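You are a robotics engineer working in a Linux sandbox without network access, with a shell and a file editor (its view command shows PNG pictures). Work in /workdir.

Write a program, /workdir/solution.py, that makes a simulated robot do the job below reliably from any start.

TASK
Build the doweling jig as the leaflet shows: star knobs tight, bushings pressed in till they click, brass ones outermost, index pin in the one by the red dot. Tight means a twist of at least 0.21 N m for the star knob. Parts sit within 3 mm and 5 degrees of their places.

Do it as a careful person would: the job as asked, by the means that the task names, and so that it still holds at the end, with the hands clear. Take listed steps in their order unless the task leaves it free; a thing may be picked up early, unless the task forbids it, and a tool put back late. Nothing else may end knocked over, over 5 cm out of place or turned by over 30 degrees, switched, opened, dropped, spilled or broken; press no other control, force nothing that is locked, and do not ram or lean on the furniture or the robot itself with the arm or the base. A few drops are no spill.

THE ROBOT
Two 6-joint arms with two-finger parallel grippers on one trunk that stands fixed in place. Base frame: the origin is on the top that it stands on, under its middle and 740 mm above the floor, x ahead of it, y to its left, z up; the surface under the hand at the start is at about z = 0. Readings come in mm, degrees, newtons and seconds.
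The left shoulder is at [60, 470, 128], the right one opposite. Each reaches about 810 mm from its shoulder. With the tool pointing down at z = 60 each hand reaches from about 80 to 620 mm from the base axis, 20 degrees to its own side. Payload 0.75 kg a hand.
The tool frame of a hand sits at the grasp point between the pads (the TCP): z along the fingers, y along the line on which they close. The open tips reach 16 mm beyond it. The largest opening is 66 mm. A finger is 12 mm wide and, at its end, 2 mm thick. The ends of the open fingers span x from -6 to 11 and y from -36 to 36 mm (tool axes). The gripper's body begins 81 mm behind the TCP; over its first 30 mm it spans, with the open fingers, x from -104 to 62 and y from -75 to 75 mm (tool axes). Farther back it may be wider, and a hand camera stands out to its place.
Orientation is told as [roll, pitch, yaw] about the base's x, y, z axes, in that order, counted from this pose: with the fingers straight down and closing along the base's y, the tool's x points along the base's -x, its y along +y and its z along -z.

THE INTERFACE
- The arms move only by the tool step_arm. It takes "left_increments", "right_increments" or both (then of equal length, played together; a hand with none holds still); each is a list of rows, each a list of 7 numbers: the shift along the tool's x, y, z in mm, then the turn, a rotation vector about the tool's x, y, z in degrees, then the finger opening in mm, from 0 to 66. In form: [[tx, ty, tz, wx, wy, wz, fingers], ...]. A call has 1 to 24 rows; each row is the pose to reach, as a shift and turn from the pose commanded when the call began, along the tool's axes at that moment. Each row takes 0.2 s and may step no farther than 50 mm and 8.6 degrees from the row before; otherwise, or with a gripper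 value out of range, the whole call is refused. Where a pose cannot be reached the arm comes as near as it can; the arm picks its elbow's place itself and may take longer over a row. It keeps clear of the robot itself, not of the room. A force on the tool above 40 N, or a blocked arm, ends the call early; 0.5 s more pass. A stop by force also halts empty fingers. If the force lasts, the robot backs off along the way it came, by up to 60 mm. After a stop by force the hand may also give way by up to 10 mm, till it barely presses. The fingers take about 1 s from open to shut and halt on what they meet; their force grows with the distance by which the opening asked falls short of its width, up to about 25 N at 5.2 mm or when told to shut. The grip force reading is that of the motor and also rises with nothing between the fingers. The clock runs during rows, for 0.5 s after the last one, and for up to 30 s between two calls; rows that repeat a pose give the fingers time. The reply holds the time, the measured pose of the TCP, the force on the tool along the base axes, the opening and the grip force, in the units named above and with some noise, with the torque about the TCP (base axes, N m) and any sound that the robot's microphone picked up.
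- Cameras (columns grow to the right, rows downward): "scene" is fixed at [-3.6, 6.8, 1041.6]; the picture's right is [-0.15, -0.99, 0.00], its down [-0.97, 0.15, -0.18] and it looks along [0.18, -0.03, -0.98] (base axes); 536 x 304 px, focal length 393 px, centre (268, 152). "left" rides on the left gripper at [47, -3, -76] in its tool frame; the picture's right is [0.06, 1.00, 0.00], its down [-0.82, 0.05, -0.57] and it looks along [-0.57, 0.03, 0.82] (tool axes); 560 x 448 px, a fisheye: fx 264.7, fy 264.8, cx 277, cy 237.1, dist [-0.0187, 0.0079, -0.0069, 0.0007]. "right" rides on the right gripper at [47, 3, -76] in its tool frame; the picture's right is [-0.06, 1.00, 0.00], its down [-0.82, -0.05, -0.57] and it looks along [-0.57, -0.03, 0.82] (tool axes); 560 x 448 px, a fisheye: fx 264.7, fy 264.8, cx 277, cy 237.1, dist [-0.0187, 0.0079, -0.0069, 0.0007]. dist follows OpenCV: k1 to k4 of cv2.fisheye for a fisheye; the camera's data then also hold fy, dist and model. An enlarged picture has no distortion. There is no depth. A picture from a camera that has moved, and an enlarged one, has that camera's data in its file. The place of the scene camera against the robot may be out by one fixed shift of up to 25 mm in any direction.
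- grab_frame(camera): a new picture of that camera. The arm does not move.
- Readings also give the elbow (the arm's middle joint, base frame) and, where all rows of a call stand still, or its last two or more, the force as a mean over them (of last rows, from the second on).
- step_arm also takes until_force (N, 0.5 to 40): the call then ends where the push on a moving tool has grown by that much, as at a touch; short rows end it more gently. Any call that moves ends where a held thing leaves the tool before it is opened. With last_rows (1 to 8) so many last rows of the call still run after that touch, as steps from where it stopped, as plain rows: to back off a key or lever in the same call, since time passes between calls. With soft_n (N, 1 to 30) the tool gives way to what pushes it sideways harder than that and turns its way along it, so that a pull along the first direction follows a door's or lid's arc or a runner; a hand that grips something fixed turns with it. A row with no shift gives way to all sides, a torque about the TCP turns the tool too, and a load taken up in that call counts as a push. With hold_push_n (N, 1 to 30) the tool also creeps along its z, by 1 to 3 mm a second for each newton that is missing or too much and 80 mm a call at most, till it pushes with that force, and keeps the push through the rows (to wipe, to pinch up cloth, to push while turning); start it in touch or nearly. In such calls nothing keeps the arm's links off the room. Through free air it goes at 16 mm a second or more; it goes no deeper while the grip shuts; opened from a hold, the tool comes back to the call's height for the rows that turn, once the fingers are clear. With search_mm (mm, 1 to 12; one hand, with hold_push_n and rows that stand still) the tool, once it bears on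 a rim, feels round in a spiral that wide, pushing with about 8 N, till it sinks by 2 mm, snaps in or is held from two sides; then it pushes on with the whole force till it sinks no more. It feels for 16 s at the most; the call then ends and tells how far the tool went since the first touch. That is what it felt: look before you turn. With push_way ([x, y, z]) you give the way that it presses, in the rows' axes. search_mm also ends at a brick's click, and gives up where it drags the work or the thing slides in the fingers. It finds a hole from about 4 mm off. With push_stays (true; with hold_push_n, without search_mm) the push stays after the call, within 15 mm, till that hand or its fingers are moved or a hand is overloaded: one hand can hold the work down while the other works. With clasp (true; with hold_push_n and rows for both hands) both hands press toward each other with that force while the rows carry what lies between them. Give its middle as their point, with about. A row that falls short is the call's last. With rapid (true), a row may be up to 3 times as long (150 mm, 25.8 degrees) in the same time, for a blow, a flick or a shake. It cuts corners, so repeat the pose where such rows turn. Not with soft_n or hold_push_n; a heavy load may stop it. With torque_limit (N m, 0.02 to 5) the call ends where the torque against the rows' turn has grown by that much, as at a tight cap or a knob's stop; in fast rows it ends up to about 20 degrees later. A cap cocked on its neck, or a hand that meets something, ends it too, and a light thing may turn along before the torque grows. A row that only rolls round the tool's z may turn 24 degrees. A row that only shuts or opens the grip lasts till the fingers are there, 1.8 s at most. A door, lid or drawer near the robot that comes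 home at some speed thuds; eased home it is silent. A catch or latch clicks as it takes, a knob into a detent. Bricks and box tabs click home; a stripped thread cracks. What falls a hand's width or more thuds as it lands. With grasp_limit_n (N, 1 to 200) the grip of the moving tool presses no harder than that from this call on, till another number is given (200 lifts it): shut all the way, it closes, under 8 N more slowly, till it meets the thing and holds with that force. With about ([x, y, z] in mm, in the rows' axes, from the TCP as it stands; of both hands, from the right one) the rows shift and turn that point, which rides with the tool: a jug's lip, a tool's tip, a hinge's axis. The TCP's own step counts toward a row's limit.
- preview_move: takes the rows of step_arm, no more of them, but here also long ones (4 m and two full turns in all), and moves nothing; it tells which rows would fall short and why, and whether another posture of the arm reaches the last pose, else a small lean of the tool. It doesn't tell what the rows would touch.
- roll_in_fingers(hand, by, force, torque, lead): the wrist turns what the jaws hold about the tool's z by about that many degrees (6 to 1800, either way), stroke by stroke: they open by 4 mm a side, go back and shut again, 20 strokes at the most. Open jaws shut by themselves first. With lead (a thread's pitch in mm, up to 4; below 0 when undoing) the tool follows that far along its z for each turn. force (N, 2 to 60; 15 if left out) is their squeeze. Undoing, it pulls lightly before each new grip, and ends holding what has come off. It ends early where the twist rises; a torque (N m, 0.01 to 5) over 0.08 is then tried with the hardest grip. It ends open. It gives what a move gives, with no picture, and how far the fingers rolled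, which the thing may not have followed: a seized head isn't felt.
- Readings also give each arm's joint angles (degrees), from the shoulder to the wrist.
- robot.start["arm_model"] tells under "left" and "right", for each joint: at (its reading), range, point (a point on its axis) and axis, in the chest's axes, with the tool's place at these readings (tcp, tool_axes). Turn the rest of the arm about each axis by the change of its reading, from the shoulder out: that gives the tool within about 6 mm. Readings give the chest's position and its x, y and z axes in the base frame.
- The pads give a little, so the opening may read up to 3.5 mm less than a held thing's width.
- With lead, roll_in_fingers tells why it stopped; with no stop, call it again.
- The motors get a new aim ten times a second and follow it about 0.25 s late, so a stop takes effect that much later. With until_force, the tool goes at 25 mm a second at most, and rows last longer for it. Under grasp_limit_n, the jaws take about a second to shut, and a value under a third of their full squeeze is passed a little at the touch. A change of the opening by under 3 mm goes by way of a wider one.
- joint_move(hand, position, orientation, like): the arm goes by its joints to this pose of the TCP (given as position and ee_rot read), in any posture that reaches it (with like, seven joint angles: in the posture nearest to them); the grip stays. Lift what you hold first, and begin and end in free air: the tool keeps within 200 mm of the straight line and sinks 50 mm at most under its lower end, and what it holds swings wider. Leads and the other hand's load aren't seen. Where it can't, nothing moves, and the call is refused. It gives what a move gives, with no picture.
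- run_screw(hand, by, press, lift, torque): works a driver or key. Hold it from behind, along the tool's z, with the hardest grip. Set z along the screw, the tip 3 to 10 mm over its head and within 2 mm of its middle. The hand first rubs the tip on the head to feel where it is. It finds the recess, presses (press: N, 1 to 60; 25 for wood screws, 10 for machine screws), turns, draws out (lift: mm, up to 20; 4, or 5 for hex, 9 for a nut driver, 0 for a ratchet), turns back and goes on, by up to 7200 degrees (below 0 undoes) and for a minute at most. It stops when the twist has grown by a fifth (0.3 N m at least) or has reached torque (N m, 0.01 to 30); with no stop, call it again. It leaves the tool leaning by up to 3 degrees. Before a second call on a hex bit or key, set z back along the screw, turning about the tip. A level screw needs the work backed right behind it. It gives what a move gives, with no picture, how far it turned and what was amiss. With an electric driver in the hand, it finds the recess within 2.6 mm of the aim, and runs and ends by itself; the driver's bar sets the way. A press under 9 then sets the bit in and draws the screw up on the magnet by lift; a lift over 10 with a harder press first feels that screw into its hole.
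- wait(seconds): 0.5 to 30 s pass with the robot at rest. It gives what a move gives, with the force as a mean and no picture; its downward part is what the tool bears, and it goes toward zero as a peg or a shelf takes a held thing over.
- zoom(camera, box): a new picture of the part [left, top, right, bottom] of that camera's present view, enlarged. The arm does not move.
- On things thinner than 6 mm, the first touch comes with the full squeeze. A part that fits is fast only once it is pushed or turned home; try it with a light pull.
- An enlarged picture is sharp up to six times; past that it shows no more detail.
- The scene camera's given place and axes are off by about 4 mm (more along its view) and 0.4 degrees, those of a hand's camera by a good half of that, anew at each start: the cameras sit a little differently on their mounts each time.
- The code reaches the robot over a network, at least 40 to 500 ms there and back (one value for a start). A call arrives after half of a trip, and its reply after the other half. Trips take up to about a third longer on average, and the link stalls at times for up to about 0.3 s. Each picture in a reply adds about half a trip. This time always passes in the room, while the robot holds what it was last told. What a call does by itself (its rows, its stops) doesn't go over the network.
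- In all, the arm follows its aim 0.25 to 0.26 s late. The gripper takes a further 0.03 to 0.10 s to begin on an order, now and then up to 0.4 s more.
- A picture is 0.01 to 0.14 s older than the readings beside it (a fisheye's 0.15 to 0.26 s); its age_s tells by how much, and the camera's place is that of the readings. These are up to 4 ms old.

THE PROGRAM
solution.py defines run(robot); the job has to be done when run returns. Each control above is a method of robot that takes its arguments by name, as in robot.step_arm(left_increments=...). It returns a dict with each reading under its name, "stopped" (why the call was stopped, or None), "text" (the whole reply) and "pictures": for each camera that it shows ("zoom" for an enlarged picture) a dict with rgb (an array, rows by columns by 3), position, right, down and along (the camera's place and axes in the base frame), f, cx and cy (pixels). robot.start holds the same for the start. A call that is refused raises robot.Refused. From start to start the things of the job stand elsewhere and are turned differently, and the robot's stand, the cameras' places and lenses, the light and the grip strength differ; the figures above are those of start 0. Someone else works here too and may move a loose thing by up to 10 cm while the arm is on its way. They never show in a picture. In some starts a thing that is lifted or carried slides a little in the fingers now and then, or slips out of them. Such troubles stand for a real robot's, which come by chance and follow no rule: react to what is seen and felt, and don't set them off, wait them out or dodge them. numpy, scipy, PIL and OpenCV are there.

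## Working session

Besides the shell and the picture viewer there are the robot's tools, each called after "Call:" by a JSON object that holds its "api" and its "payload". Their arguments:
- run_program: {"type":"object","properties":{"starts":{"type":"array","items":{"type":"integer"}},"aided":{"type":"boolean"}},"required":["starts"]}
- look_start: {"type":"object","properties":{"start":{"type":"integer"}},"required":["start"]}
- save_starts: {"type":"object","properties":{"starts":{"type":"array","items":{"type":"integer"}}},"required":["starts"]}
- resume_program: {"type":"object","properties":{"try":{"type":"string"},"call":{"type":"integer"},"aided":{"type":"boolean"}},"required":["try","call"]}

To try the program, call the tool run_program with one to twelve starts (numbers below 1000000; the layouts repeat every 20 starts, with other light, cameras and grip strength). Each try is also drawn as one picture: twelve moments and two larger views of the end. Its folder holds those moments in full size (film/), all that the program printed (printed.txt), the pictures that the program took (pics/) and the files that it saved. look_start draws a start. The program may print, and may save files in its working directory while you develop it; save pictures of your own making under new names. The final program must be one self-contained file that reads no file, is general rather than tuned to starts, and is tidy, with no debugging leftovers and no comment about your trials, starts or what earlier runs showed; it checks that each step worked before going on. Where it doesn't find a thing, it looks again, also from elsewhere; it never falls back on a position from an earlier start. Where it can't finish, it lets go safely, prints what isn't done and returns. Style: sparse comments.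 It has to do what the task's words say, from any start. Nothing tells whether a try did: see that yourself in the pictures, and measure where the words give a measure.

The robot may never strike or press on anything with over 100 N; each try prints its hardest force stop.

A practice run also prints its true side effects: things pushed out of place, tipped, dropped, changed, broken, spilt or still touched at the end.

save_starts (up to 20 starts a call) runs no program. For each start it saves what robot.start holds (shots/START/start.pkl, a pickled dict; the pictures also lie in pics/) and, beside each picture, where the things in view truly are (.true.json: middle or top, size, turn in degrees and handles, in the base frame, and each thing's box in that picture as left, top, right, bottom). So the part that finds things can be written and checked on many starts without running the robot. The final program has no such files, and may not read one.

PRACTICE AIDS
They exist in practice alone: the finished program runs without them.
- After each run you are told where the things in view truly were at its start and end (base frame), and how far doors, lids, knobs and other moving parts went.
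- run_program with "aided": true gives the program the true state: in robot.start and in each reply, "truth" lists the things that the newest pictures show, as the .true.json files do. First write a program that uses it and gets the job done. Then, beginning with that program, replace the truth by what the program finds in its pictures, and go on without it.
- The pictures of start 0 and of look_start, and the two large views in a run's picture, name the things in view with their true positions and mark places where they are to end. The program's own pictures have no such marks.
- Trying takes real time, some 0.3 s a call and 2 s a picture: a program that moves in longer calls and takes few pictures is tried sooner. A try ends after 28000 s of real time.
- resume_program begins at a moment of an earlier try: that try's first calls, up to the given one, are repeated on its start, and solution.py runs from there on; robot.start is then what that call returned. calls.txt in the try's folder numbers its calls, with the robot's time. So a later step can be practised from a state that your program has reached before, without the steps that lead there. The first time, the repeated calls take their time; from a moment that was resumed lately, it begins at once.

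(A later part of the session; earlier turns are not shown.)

```bash
cd /workdir && ls runs | grep -E '^019|^020' | tr '\n' ' '; for d in runs/019_*; do echo "== $d"; cut -c1-220 $d/printed.txt | head -20; done; cat x_drop.py; cat jl.py | head -30; cat replay.py
```

```text
019_start80 019_start82 019_start83 019_start84 019_start86 019_start88 019_start90 019_start91 019_start93 019_start94 019_start95 019_start97 020_start11 020_start12 020_start14 == runs/019_start80
#252 Trying again: the steel bushing did not go in.
#409 The jig is built.
#410 sim 823 s real 1544 s cpu 44 s
== runs/019_start82
#71 Trying again: the left arm stopped in row 8 (left hand): the held thing left the tool; the commanded pose is now the measured one.
#430 The jig is built.
#431 sim 960 s real 1595 s cpu 48 s
== runs/019_start83
#60 Trying again: the plate is not where it was.
#87 Trying again: the plate did not go in.
#91 Trying again: the fence is not where it was.
#130 Trying again: the plate is not where it was.
#162 Trying again: the fence is nowhere to be seen.
#190 Trying again: the washer cannot be set in with this grip.
#192 Trying again: no hand can take the washer to its place.
#194 Stopped: no hand can take the washer to its place. Not done: washer, washer, star knob, star knob, steel bushing, steel bushing, steel bushing, steel bushing, brass bushing, brass bushing, index pin.
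#195 sim 472 s real 871 s cpu 38 s
== runs/019_start84
#86 Trying again: the plate did not go in.
#443 Trying again: the index pin is not where it was.
#474 Trying again: the index pin is nowhere to be seen.
#505 Trying again: the index pin is nowhere to be seen.
#536 Trying again: the index pin is nowhere to be seen.
#567 Stopped: the index pin is nowhere to be seen. Not done: index pin.
#569 sim 1092 s real 1922 s cpu 69 s
== runs/019_start86
#428 The jig is built.
#429 sim 770 s real 1407 s cpu 45 s
== runs/019_start88
== runs/019_start90
#84 Trying again: the plate did not go in.
#97 Trying again: the plate did not go in.
#110 Trying again: the plate did not go in.
#127 Trying again: the plate did not go in.
#139 Stopped: the plate did not go in. Not done: plate, washer, washer, star knob, star knob, steel bushing, steel bushing, steel bushing, steel bushing, brass bushing, brass bushing, index pin.
#141 sim 359 s real 671 s cpu 27 s
== runs/019_start91
#323 Trying again: the steel bushing did not go in.
#410 The jig is built.
#411 sim 851 s real 1472 s cpu 46 s
== runs/019_start93
== runs/019_start94
#399 The jig is built.
#400 sim 729 s real 1342 s cpu 45 s
== runs/019_start95
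#186 Trying again: the left arm fell short of [  -6. -110.   60.].
#189 Trying again: the left arm fell short of [  -6. -110.   60.].
#192 Trying again: the left arm fell short of [  -6. -110.   60.].
#195 Trying again: the left arm fell short of [  -6. -110.   60.].
#198 Stopped: the left arm fell short of [  -6. -110.   60.]. Not done: star knob, steel bushing, steel bushing, steel bushing, steel bushing, brass bushing, brass bushing, index pin.
#200 sim 402 s real 758 s cpu 28 s
== runs/019_start97
#88 Trying again: the plate is not where it was.
#118 Trying again: the fence is nowhere to be seen.
#149 Trying again: the fence is nowhere to be seen.
#180 Trying again: the fence is nowhere to be seen.
#211 Stopped: the fence is nowhere to be seen. Not done: plate, washer, washer, star knob, star knob, steel bushing, steel bushing, steel bushing, steel bushing, brass bushing, brass bushing, index pin.
#213 sim 453 s real 745 s cpu 40 s
def _run(robot):
    job=Job(robot); job.survey()
    spots=[(330,-60),(150,100),(380,60),(120,-40),(250,130),(400,-120),(60,130),(300,200),(150,-120),(230,-100),(420,170)]
    for k,(part,spot) in enumerate(zip([job.pin,*job.steel,*job.brass,*job.knobs,*job.washers],spots)):
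        try:
            tgt=flat(*spot,part.kind.height)
            arm=job.fetch(part,tgt)
            deg=job.best_turn(arm,part,part.local,tgt)[1]
            G=raised(tgt@flat(0,0,0,deg)@inv(part.local),84)
            job.travel(arm,pose([0,np.sign(arm.shoulder[1])*90,0])@G)
            v=(30,20,10)[k%3]; n=6
            d=(inv(arm.T)[:3,:3]@[0,-np.sign(arm.shoulder[1]),0])
            rows=[[*(d*v*(i+1)),0,0,0,0 if i<1 else part.kind.width+5] for i in range(n)]
            r=job.call('step_arm',**{arm.side+'_increments':np.array(rows).tolist()}); arm.asked=rows[-1][-1]; arm.forget_command()
            arm.held=None; part.lose()
            print(part.name,v,arm.T[:3,3])
        except Trouble as t: print(t); job.recover()
    checkpoint(job,'end')
    for arm in job.arms:
        for v in VANTAGES[1:4]: job.vantage(arm,*v)
import pickle,sys,numpy as np
np.set_printoptions(suppress=True,linewidth=200,precision=2)
run,a,b=sys.argv[1],int(sys.argv[2]),int(sys.argv[3]); base=int(sys.argv[4]) if sys.argv[4:] else 0
L=pickle.load(open(f'runs/{run}/log.pkl','rb')); prev={}
for i,(n,k,e) in enumerate(L):
    i+=base
    if 'left_position' not in e: continue
    if a<=i<=b and n=='step_arm':
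        s='left' if 'left_increments' in k else 'right'; r=k[s+'_increments']
        q=np.array(e[s+'_joint angles'])[[0,1,3,4,5,6]]
        print(i,s[0],len(r),'cmd',np.array(r[-1]).round(1),'q',q,'p',e[s+'_position'],'F',e[s+'_contact_force'],'Mz',e[s+'_moment'][2],'w',e[s+'_gripper_width'],(e['stopped'] or '')[:40])
"""offline replay of a run's replies: job=replay(run,n) runs the job till call n"""
from off import *
import builtins
class End(BaseException): pass
class Rep:
    Refused=ValueError
    def __init__(s,run,until):
        s.run,s.until,s.n,s.L=run,until,0,log(run)
        e=dict(s.L[0][2]); 
        e['pictures']={c:dict(p,rgb=cv2.imread(f'runs/{run}/pics/000_{c}.png')[:,:,::-1]) for c,p in e['cams0'].items()}
        s.start=e
    def __getattr__(s,name):
        def f(**k):
            s.n+=1
            if s.n>s.until or s.n>=len(s.L): raise End
            nm,kk,e=s.L[s.n]
            if nm!=name: print('diverged at',s.n,nm,name); raise End
            e=dict(e); e['pictures']={c:dict(p,rgb=cv2.imread(picfile(s.run,s.n))[:,:,::-1]) for c,p in e['cams'].items()}
            return e
        return f
def replay(run,until,hook=None):
    r=Rep(run,until); job=Job(r); job.scans=[]
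    _i=Scan.__init__
    def i(s,c,v): _i(s,c,v); v.n=r.n; job.scans.append(s)
    Scan.__init__=i
    try:
        for st in job.steps(): job.persist(*st[1:])
    except End: pass
    Scan.__init__=_i
    return job
```

```bash
cd /workdir && grep -h "click [0-9]" runs/01[6-9]*/detail.txt | sort | uniq -c; sed -n '/fit_pin/,$p' runs/019_start84/detail.txt | head -24 | cut -c1-200; echo; grep -h -A8 "fit_pin" runs/01[89]*/detail.txt | grep -c . ; for d in runs/01[89]*; do sed -n '/fit_pin/,$p' $d/detail.txt | grep -E " down " | cut -c1-120; done; echo; for d in runs/01[89]*; do sed -n '/fit_plate/,/fit_washer/p' $d/detail.txt | grep -E " down " | cut -c1-120; done; python jl.py 020_start11 58 67
```

```text
     72    click 1
 == step 13 fit_pin call 416 t 746
  #419 match index pin ok  q0.73 n238 s11 / q0.74 n238 s12 [0.7 0.5 0.2]
  #426 match index pin ok  q0.87 n232 s1 / q0.87 n232 s0 [ 0.3 -0.2 -0.1] grip [3.3 0.  4. ] tilt 1.2
  #429 match plate ok  q0.99 n147 s0 [ 0.1  0.1 -0.1]
  #431 match index pin ok  q0.96 n160 s1 [ 0.   0.  -0.1] grip [3.3 0.  4.2] tilt 1.2
  #431 match plate ok  q1.00 n189 s1 [-0.1 -0.1  0.3]
  #436 aimed [-0.8  0.2  7. ] [-0.7 -0.5  0. ] F [-0.2 -4.3 -2. ] w 13.6
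  #437 dipped [-1.2 -1.1 -0.2] [-0.9  0.4  0.2] F [ -1.3 -14.5   5.9] w 13.6
  #438 wiggled [-2.8 -1.4 -2.4] [-0.9  0.6 -0.1] F [-1.6 -5.3  4.5] w 13.6
  #439 down [-2.9  4.1 11.3] [ 0.  -1.2  0. ] F [-0.9  1.4 19.7] w 13.5
  #442 match plate ok  q1.00 n145 s4 [ 1.1  1.8 -0.3]
  #443 match index pin BAD q0.28 n123 s9 [0. 0. 0.]
Trying again: the index pin is not where it was.
Trying again: the index pin is nowhere to be seen.
Trying again: the index pin is nowhere to be seen.
Trying again: the index pin is nowhere to be seen.
Stopped: the index pin is nowhere to be seen. Not done: index pin.
sim 1092 s real 1922 s cpu 69 s

119
  #432 down [-0.3  0.4 -0.9] [-0.  -0.1 -0. ] F [0.4 1.2 5. ] w 13.4
  #420 down [-0.3  0.1 -1.4] [ 0.1 -0.   0. ] F [-0.5  2.7  4.8] w 13.4
  #432 down [ 0.1  0.2 -1.1] [-0.1  0.1 -0.3] F [0.5 1.2 5.8] w 13.5
  #387 down [-0.2  0.6 -2.1] [-0.1 -0.1  0. ] F [-0.1  0.8  6.9] w 13.5
  #389 down [-0.3  0.6 -0.7] [-0.   0.1 -0. ] F [-0.2  3.   5.4] w 13.5
  #400 down [-0.4  0.  -1.9] [ 0.1 -0.1  0.3] F [2.9 8.8 7.5] w 13.6
  #405 down [-0.4  0.4 -1.5] [-0.3  0.1 -0. ] F [0.5 0.6 5.1] w 13.8
  #426 down [-0.2 -0.6 -1.7] [-0.3  0.2 -0. ] F [ 1.9  7.4 10.8] w 13.7
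  #439 down [-2.9  4.1 11.3] [ 0.  -1.2  0. ] F [-0.9  1.4 19.7] w 13.5
  #424 down [-0.2  0.2 -1.6] [-0.  -0.1  0.1] F [-0.5  3.3  5. ] w 13.6
  #406 down [-0.1  0.3 -1.7] [-0.   0.1 -0.2] F [1.2 3.1 7. ] w 13.3
  #395 down [ 0.3  0.8 -1.8] [-0.1  0.4  0. ] F [ 1.1  5.5 10.1] w 13.7

  #86 down [0.1 0.2 0.1] [ 0.   0.1 -0.2] F [  7.7 -21.8  -2.1] w 57.4
  #78 down [ 0.3 -0.3  0.3] [ 0.1  0.1 -0. ] F [ 1.  -5.4  9. ] w 57.6
  #96 down [ 0.3 -0.9  0.7] [-0.3  0.1 -0. ] F [  6.4 -21.9  -2.5] w 57.6
  #73 down [ 0.  -0.8  0.6] [ 0.   0.1 -0. ] F [ 3.1 -8.6 11.6] w 57.6
  #85 down [0.3 0.2 0.8] [ 0.  -0.   0.1] F [ 2.5 -7.1 10.6] w 57.5
  #79 down [ 0.4 -0.6  0.8] [0.1 0.2 0.1] F [ 3.  -6.5 11.7] w 57.7
  #83 down [ 0.2 -0.4  0.3] [-0.   0.1 -0. ] F [  6.4 -16.2  12. ] w 57.8
  #96 down [-0.6  0.4  1.2] [ 0.3 -0.1 -0. ] F [ 1.4 -4.4  7.6] w 57.6
  #114 down [-0.6 -3.2 13.5] [-1.4  0.1  0.4] F [  4.  -19.2   6.5] w 57.4
  #99 down [ 0.1 -0.2  0.6] [-0.   0.  -0.1] F [ 2.4 -8.3 10.5] w 57.6
  #84 down [ 0.4 -0.6 -0.1] [ 0.2  0.1 -0.1] F [  5.8 -21.6  -2.9] w 57.8
  #82 down [ 0.3 -0.   1.1] [-0.1  0.1  0.1] F [ 3.2 -5.7 10.8] w 57.4
  #85 down [-0.7  0.9  1.1] [-0.1 -0.   0. ] F [ 0.9 -4.9 11.5] w 57.3
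  #77 down [ 0.2 -0.1  1. ] [0.2 0.  0.1] F [  3.4 -12.8  10.8] w 57.6
  #85 down [-0.4 -1.2 15. ] [ 0.6 -0.5 -0.4] F [-8.9 16.9 16. ] w 57.4
58 r 5 cmd [-3.3 -2.5 19.9 -0.5 -1.1  0.2 28.1] q [ 52.5  12.4 107.3   3.3  58.4   3.6] p [289.6, -154.7, 60.2] F [-0.2, 1.6, 3.9] Mz 0.0 w 28.6 
59 r 5 cmd [-4.1  2.2 -6.9 -0.1 -0.5  0.1 28.1] q [ 52.5  12.4 107.2   3.2  58.2   4. ] p [290.6, -153.7, 60.6] F [-2.2, -4.1, -2.1] Mz 0.03 w 28.6 
60 r 5 cmd [ 0.5  0.3 -0.5 -0.1  0.2  0.3 28.1] q [ 52.5  12.4 106.7   3.5  59.2   4. ] p [289.3, -153.7, 62.9] F [-4.2, -7.4, -1.0] Mz 0.04 w 28.6 
61 r 5 cmd [-1.   0.  -2.2 -0.   0.1 -0.1 28.1] q [ 52.5  12.4 106.5   3.5  59.3   4.1] p [289.8, -152.9, 63.8] F [-4.8, -5.8, -2.5] Mz -0.05 w 28.6 
62 r 5 cmd [-0.1  0.2 -0.9  0.   0.1  0.1 28.1] q [ 52.5  12.4 106.    3.4  59.8   4.2] p [291.0, -151.5, 66.3] F [-1.9, -3.7, -1.1] Mz -0.05 w 28.6 
63 r 3 cmd [-0.6  0.1 -2.5  0.1  0.3  0.1 28.1] q [ 52.5  12.4 105.9   3.4  60.2   4.2] p [290.2, -152.6, 66.5] F [-2.8, -3.9, -1.8] Mz -0.05 w 28.6 
64 r 8 cmd [ 1.2 -1.  15.   0.2  1.7  0.1 28.1] q [ 52.5  14.5 105.4   3.4  60.3   4.2] p [290.8, -152.1, 54.7] F [-5.6, -6.9, 0.9] Mz -0.03 w 28.6 
66 r 7 cmd [ -5.2   3.3 -40.6  -0.3  -1.6  -0.5  28.1] q [ 52.6  12.6 101.9   3.3  65.7   4.2] p [292.1, -148.9, 84.0] F [0.4, 1.4, -6.4] Mz -0.01 w 28.6 
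67 r 10 cmd [ 115.4 -112.8    4.1    2.   -11.5   18.4   28.1] q [ 32.6 -13.7 134.6   3.7  46.6   2. ] p [297.4, -307.5, 84.3] F [-0.4, 0.0, 4.9] Mz 0.07 w 28.6 
```

```bash
cd /workdir && for d in runs/01[6-9]*; do sed -n '/fit_knob/,/fit_bushing/p' $d/detail.txt | awk '/match star knob.*grip/{g=$0; sub(/.*grip/,"",g)} /dipped/{d=$0; sub(/.*dipped/,"",d); sub(/\] \[.*F/,"] F",d)} /stroke/&&!s{s=$2; z=$0; sub(/twist.*/,"",z); sub(/.* /,"",z)} /tight after/{print g, d, "tight", $3; s=0}' ; done | head -50; sed -n '/fit_knob/,/tight after/p' runs/019_start86/detail.txt | head -40 | cut -c1-150
```

```text
 [-0.4  0.1 -0.2] tilt 0.4  [-0.2  0.8 -1.7] F [ -5.5 -10.7   2.4] w 28.6 tight 1712
 [0.3 0.1 1.1] tilt 0.2  [ 0.2 -0.6 -2. ] F [-1.5 -8.4  2.2] w 28.6 tight 1722
 [ 1.3 -0.1  1. ] tilt 0.3  [-0.3 -1.  -1.6] F [-1.4 -3.1  6. ] w 28.8 tight 1715
 [ 1.3 -0.1 -1.9] tilt 0.1  [-0.7  0.6 -1.2] F [ -1.4 -12.7   4.3] w 28.8 tight 1716
 [ 0.4 -0.   0.5] tilt 0.4  [ 0.3 -0.6 -1.9] F [-1.5 -4.8  6. ] w 28.5 tight 1715
 [0.5 0.1 0.1] tilt 0.3  [ 1.3 -0.3 -1. ] F [-2.  -4.4  5.6] w 28.5 tight 1722
 [-1.1 -0.   2.6] tilt 3.2  [-0.1 -1.4 -1.8] F [ 3.9  7.8 10.1] w 28.5 tight 1733
 [-0.4  0.1 -1.2] tilt 0.8  [-0.   0.1 -1.4] F [-0.7  7.6  6. ] w 28.5 tight 1714
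 [0.8 0.1 1. ] tilt 0.6  [ 0.1  0.1 -2.2] F [ 0.  -1.3  8.3] w 28.6 tight 1722
 [ 1.5  0.1 -0.2] tilt 0.7  [-0.1  1.3 -1.6] F [-2.8 -9.8  2.4] w 28.6 tight 1716
 [-0.4 -0.  -0.9] tilt 0.9  [ 0.9  0.1 -0.9] F [-2.2 -9.6  5.6] w 28.7 tight 1716
 [ 0.7 -0.  -1.1] tilt 0.7  [ 0.9  1.4 -1.1] F [ -8.1 -13.6   2. ] w 28.7 tight 1723
 [-0.4  0.2  0.5] tilt 0.2  [-0.6 -0.3 -1.6] F [ 4.3  7.3 10.6] w 28.8 tight 1718
 [-0.4  0.1 -1.1] tilt 1.0  [-0.2 -0.5 -1.3] F [-1.2 -2.5  7.7] w 28.8 tight 1716
 [-0.4  0.  -1. ] tilt 0.6  [ 0.5 -0.7 -2.4] F [-2.5 -4.3  4.8] w 28.4 tight 1717
 [ 0.6  0.  -0.6] tilt 1.0  [-0.9 -0.4 -0.8] F [ -4.2 -20.7   4.1] w 28.4 tight 1714
 [-0.6  0.2 -0.2] tilt 0.5  [-0.8 -0.6 -1.9] F [-0.3 -0.5  9.7] w 28.8 tight 1713
 [0.3 0.  0.4] tilt 0.1  [-0.9  0.6 -1.6] F [0.4 3.4 7.3] w 28.8 tight 1718
 [ 0.2  0.1 -0.4] tilt 0.3  [ 0.   0.9 -1.4] F [-4.1 -8.7  5.9] w 28.9 tight 1717
 [ 1.7  0.1 -1.8] tilt 0.4  [-0.1 -0.4 -1.3] F [ -1.5 -10.1   5. ] w 28.9 tight 1715
 [ 0.5 -0.  -0.9] tilt 0.5  [-0.4  0.2 -1.9] F [-3.  -4.3  4.7] w 28.5 tight 1715
 [ 1.2 -0.  -1.1] tilt 0.2  [-1.2  0.4 -1. ] F [ -1.9 -15.6   2.3] w 28.5 tight 1713
 [0.  0.  0.7] tilt 0.2  [ 0.4  0.1 -2.1] F [-3.4 -5.7  4.1] w 28.5 tight 1715
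 [-0.7 -0.  -1.4] tilt 0.8  [-0.5  0.4 -1.6] F [ -1.6 -10.9   4.7] w 28.5 tight 1713
 [ 0.3 -0.  -0.3] tilt 0.7  [-0.2 -0.  -1.5] F [ -6.4 -11.7   3. ] w 28.7 tight 1714
 == step 5 fit_knob call 126 t 226
  #129 match star knob ok  q0.79 n256 s4 / q0.79 n256 s3 [-0.2  0.5  0.1]
  #134 match star knob ok  q0.90 n245 s0 [0.5 0.4 0. ] grip [ 0.4  0.1 -0.3] tilt 0.2
  #136 match plate ok  q0.93 n175 s5 [0.5 0.7 0.4]
  #138 match star knob ok  q0.89 n233 s0 [-0.  -0.1  0.1] grip [ 0.2  0.1 -0.4] tilt 0.3
  #138 match plate ok  q0.96 n81 s1 [0.1 0.3 0. ]
  #142 aimed [0.3 1.1 5.4] [0.4 0.5 0. ] F [ 2.2  4.5 -0.7] w 28.9
  #143 dipped [ 0.   0.9 -1.4] [-0.  -0.3  0. ] F [-4.1 -8.7  5.9] w 28.9
   stroke 299 [311.7 -10.   73.4] twist 0.03 [ 2.1  7.1 11.2]
   stroke 316 [311.7 -10.   73.4] twist 0.09 [ 4.7 10.1 11.7]
   regrip [311.7 -10.6  73.3] 28.9 idle 0.02 [-0.5 -1.  -0.8]
   stroke 614 [312.6 -10.6  72.9] twist 0.05 [ -7.  -13.5   0.1]
   regrip [313.4 -10.3  73.7] 28.9 idle 0.05 [-0.8 -1.9 -0.1]
   stroke 913 [312.6 -10.5  73.1] twist 0.02 [ 2.2  3.9 -0.1]
   regrip [313.1 -10.1  73.3] 28.9 idle 0.02 [ 7.8 16.6  4.4]
   stroke 1211 [312.9 -10.8  72.6] twist 0.08 [-2.  -3.5 -0.7]
   regrip [313.7 -10.4  72.6] 28.9 idle 0.01 [2.9 7.9 0.8]
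   stroke 1510 [312.8  -9.9  71.2] twist 0.03 [ 0.3  0.  12.4]
   regrip [313.9 -10.   71.5] 28.9 idle 0.02 [-3.3 -6.4  0. ]
  #162 step_arm STOP: stopped in row 16 (right hand): the torque grew by the amount asked; the commanded pose is now the measured one
   stroke 1708 [311.  -11.1  70.6] twist 0.17 [ -8.1 -14.6  -0.1]
   step 0.21 [-4.8 -9.9 11.3] [311.  -10.9  70.3]
   step 0.31 [ -4.5 -10.3  11.9] [311.  -10.8  70.3]
   step 0.34 [ 3.4  5.3 17.6] [311.  -10.9  70.3]
   step 0.28 [ 3.   4.5 20.3] [311.1 -10.8  70.3]
   step 0.37 [ 2.6  3.9 19.7] [311.  -10.7  70.2]
   tight after 1717
 == step 6 fit_knob call 173 t 337
  #175 match star knob ok  q0.75 n271 s3 / q0.74 n270 s3 [-0.   0.  -0.3]
  #181 match star knob ok  q0.95 n232 s3 [-2.2  2.3  0.3] grip [ 2.4 -0.  -0.1] tilt 9.4
  #183 match star knob ok  q0.90 n225 s0 [-0.   0.   0.1] grip [ 2.4  0.  -0.2] tilt 9.2
  #188 match star knob ok  q0.77 n256 s1 / q0.76 n255 s1 [0.2 0.4 0.1]
  #190 match star knob ok  q0.78 n248 s1 / q0.78 n248 s1 [-0.1  0.2 -0.1]
  #200 match star knob ok  q0.91 n226 s1 [0.1 0.3 0.2] grip [ 1.7  0.1 -1.8] tilt 0.4
  #202 match plate ok  q1.00 n225 s1 [ 0.3 -0.1  0.2]
  #204 match star knob ok  q0.89 n195 s0 [-0.  0.  0.] grip [ 1.7  0.1 -1.8] tilt 0.4
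  #204 match plate ok  q1.00 n54 s2 [ 0.  -0.2  0.2]
  #209 aimed [0.2 0.4 5.9] [ 0.4 -0.3  1.8] F [-0.7 -2.8 -0.4] w 28.9
  #210 dipped [-0.1 -0.4 -1.3] [0.  0.7 1.7] F [ -1.5 -10.1   5. ] w 28.9
   stroke 174 [110.1 -85.3  73. ] twist 0.04 [-0.5 -7.7  7.2]
```

```bash
cd /workdir && for k in plate washer pin; do echo $k; for d in runs/01[6-9]*; do awk -v k=$k '/== step/{if(s&&l)print l; s=($0~"fit_"k); l=""} s&&/match/&&$0~k{l=$0} END{if(s&&l)print l}' $d/detail.txt; done | grep -o "ok  q[0-9.]* n[0-9]* s[0-9]*" | awk '{print $2"/"$4}' | sort | tr '\n' ' '; echo; done; grep -n "match plate\|trial plate" runs/019_start90/detail.txt | head -30 | cut -c1-120; cat off.py | head -30
```

```text
plate
q0.48/s13 q0.68/s1 q0.95/s4 q0.96/s2 q0.97/s1 q0.98/s1 q0.98/s3 q0.98/s4 q0.98/s6 q0.99/s2 q0.99/s2 q1.00/s1 q1.00/s2 q1.00/s2 q1.00/s5 
washer
q0.76/s5 q0.78/s5 q0.79/s3 q0.79/s4 q0.81/s6 q0.82/s11 q0.83/s4 q0.83/s4 q0.83/s6 q0.83/s7 q0.83/s9 q0.84/s9 q0.85/s10 q0.85/s5 q0.85/s6 q0.86/s1 q0.86/s10 q0.86/s5 q0.87/s10 q0.87/s8 q0.88/s18 q0.88/s6 q0.89/s4 q0.89/s8 q0.90/s5 q0.92/s6 q0.95/s7 
pin
q0.82/s7 q0.89/s1 q0.90/s2 q0.91/s2 q0.93/s2 q0.96/s2 q0.97/s2 q0.98/s1 q0.98/s2 q0.99/s2 q1.00/s2 
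3:  #5 trial plate q0.84 n69 s5
4:  #5 trial plate q0.80 n105 s1
9:  #9 trial plate q0.93 n63 s0
10:  #9 trial plate q0.93 n63 s0
12:  #11 match plate BAD q0.72 n39 s5 [0. 0. 0.]
14:  #13 match plate BAD q0.79 n50 s1 [0. 0. 0.]
16:  #17 match plate BAD q0.63 n98 s3 [0. 0. 0.]
19:  #19 match plate BAD q0.72 n147 s2 [0. 0. 0.]
22:  #21 match plate BAD q0.58 n148 s3 [0. 0. 0.]
25:  #23 match plate BAD q0.66 n90 s2 [0. 0. 0.]
27:  #25 match plate BAD q0.79 n61 s1 [0. 0. 0.]
30:  #27 match plate BAD q0.64 n168 s2 [0. 0. 0.]
33:  #27 match plate BAD q0.66 n168 s3 [0. 0. 0.]
35:  #25 match plate BAD q0.79 n61 s1 [0. 0. 0.]
38:  #23 match plate BAD q0.68 n86 s2 [0. 0. 0.]
41:  #21 match plate BAD q0.54 n155 s4 [0. 0. 0.]
44:  #19 match plate BAD q0.70 n147 s4 [0. 0. 0.]
46:  #17 match plate BAD q0.67 n99 s3 [0. 0. 0.]
49:  #13 match plate BAD q0.79 n50 s1 [0. 0. 0.]
51:  #11 match plate BAD q0.73 n42 s7 [0. 0. 0.]
54:  #9 match plate ok  q0.93 n63 s0 [-0.2 -0.   0.1]
59:  #5 match plate BAD q0.64 n105 s3 [0. 0. 0.]
112:  #63 match plate ok  q0.62 n246 s7 / q0.63 n243 s2 [-1.4  2.9  0.1]
113:  #69 match plate ok  q0.70 n271 s0 / q0.70 n271 s0 [ 0.4 -0.3 -0.2] grip [2.9 0.1 6.4] tilt 0.1
116:  #76 match plate ok  q0.69 n271 s0 / q0.69 n273 s0 [-0. -0. -0.] grip [2.9 0.1 6.5] tilt 0.1
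124:  #93 match plate ok  q0.70 n271 s2 / q0.72 n273 s0 [-0.1 -0.   0. ] grip [2.8 0.1 6.4] tilt 0.5
132:  #106 match plate ok  q0.68 n271 s1 / q0.68 n271 s0 [-0.   0.   0.1] grip [2.8 0.1 6.3] tilt 0.0
140:  #119 match plate ok  q0.72 n271 s4 / q0.72 n271 s0 [-0.  -0.   0.1] grip [2.8 0.1 6.2] tilt 1.0
148:  #136 match plate ok  q0.68 n271 s1 / q0.68 n273 s0 [0.1 0.  0.1] grip [2.9 0.1 6.2] tilt 0.6
"""offline: load a checkpoint and pictures of a run"""
import pickle,sys,glob,os
_src=''.join(open(f).read() for f in sorted(glob.glob('/workdir/src/[a-z]_*.py')))
exec(_src)
np.set_printoptions(suppress=True,linewidth=200,precision=2)
class Fake:
    Refused=ValueError
    def grab_frame(s,camera): return s.reply
    def zoom(s,camera,box): return s.reply
FAKE=Fake()
class Unpick(pickle.Unpickler):
    def persistent_load(s,p): return FAKE if p=='robot' else globals()[p[6:]] if p[:5]=='class' else globals()[p[6:]].shape
def ck(run,tag): return Unpick(open(f'runs/{run}/ck_{tag}.pkl','rb')).load()[1]
_logs={}
def log(run):
    if run not in _logs: _logs[run]=pickle.load(open(f'runs/{run}/log.pkl','rb'))
    return _logs[run]
def picfile(run,n):
    fs=sorted((f for f in glob.glob(f'runs/{run}/pics/*.png') if not f.split('/')[-1].startswith('000_')),key=lambda f:int(f.split('/')[-1].split('_')[0]))
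    total=sum(bool(x[2].get('cams')) for x in log(run)); fs=fs[len(fs)-total:] if len(fs)>total else fs
    return fs[sum(bool(x[2].get('cams')) for x in log(run)[:n])]
def pic(job,run,n,base=0):
    L=log(run); name,k,e=L[n-base]; last=next(x[2] for x in L[n-base::-1] if 'left_position' in x[2])
    for arm in job.arms: arm.read(last)
    (c,cam),=e['cams'].items(); f=picfile(run,n-base)
    FAKE.reply={'pictures':{x:dict(cam,rgb=cv2.imread(f)[:,:,::-1]) for x in ('left','right','zoom')}}
    return job.picture(job.left if k['camera']=='left' else job.right)
def overlay(v,fits,k=1):
    im=cv2.resize(v.rgb,None,fx=k,fy=k,interpolation=cv2.INTER_CUBIC)[:,:,::-1].copy()
    for f in fits:
```

```bash
cd /workdir && cat slides.py | head -40; python slides.py 016 017 018 019 2>&1 | cut -c1-170 | head -50; grep -c "push 12" runs/01[6-9]*/detail.txt | grep -v ":0"
```

```text
import re,sys,glob,numpy as np
for d in sorted(sum((glob.glob(f'runs/{r}_start*') for r in sys.argv[1:]),[])):
    prev=None; out=[]; 
    for l in open(d+'/detail.txt'):
        if '== step' in l: prev=None
        if 'Trying' in l and prev: prev=prev[:3]+(True,)
        m=re.search(r'#(\d+) match (.*?) ok .*grip \[(.*?)\] tilt (.*)',l)
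        if m:
            g=np.array(m[3].split(),float); t=float(m[4])
            if prev and prev[0]==m[2] and (np.linalg.norm(g-prev[1])>1.0 or abs(t-prev[2])>2): out.append('#%s %s d%.1f t%.1f%s'%(m[1],m[2],np.linalg.norm(g-prev[1]),t-prev[2],'*'*prev[3]))
            prev=(m[2],g,t,False)
        if 'left the tool' in l and 'STOP' in l: out.append('DROP '+l.split()[0])
    print(d[5:],'; '.join(out))
016_start61 
016_start65 
016_start67 
016_start69 
016_start72 
016_start76 
017_start0 
018_start61 
018_start65 #281 steel bushing d0.6 t7.4*
018_start67 
018_start69 #137 star knob d1.7 t2.7
018_start72 
018_start76 
019_start80 #258 steel bushing d0.7 t6.4*
019_start82 DROP #71; #85 plate d1.1 t-0.6*
019_start83 #79 plate d1.6 t15.3; #111 plate d3.7 t-1.0*; #185 washer d5.3 t4.0*
019_start84 #95 plate d4.0 t0.1*
019_start86 #78 plate d6.7 t-0.1; #118 washer d2.3 t-0.2; #200 star knob d1.7 t-8.8
019_start88 
019_start90 #56 fence d1.5 t-0.6
019_start91 #329 steel bushing d0.6 t6.0*
019_start93 
019_start94 
019_start95 
019_start97 #77 plate d1.2 t12.4
runs/018_start76/detail.txt:2
```

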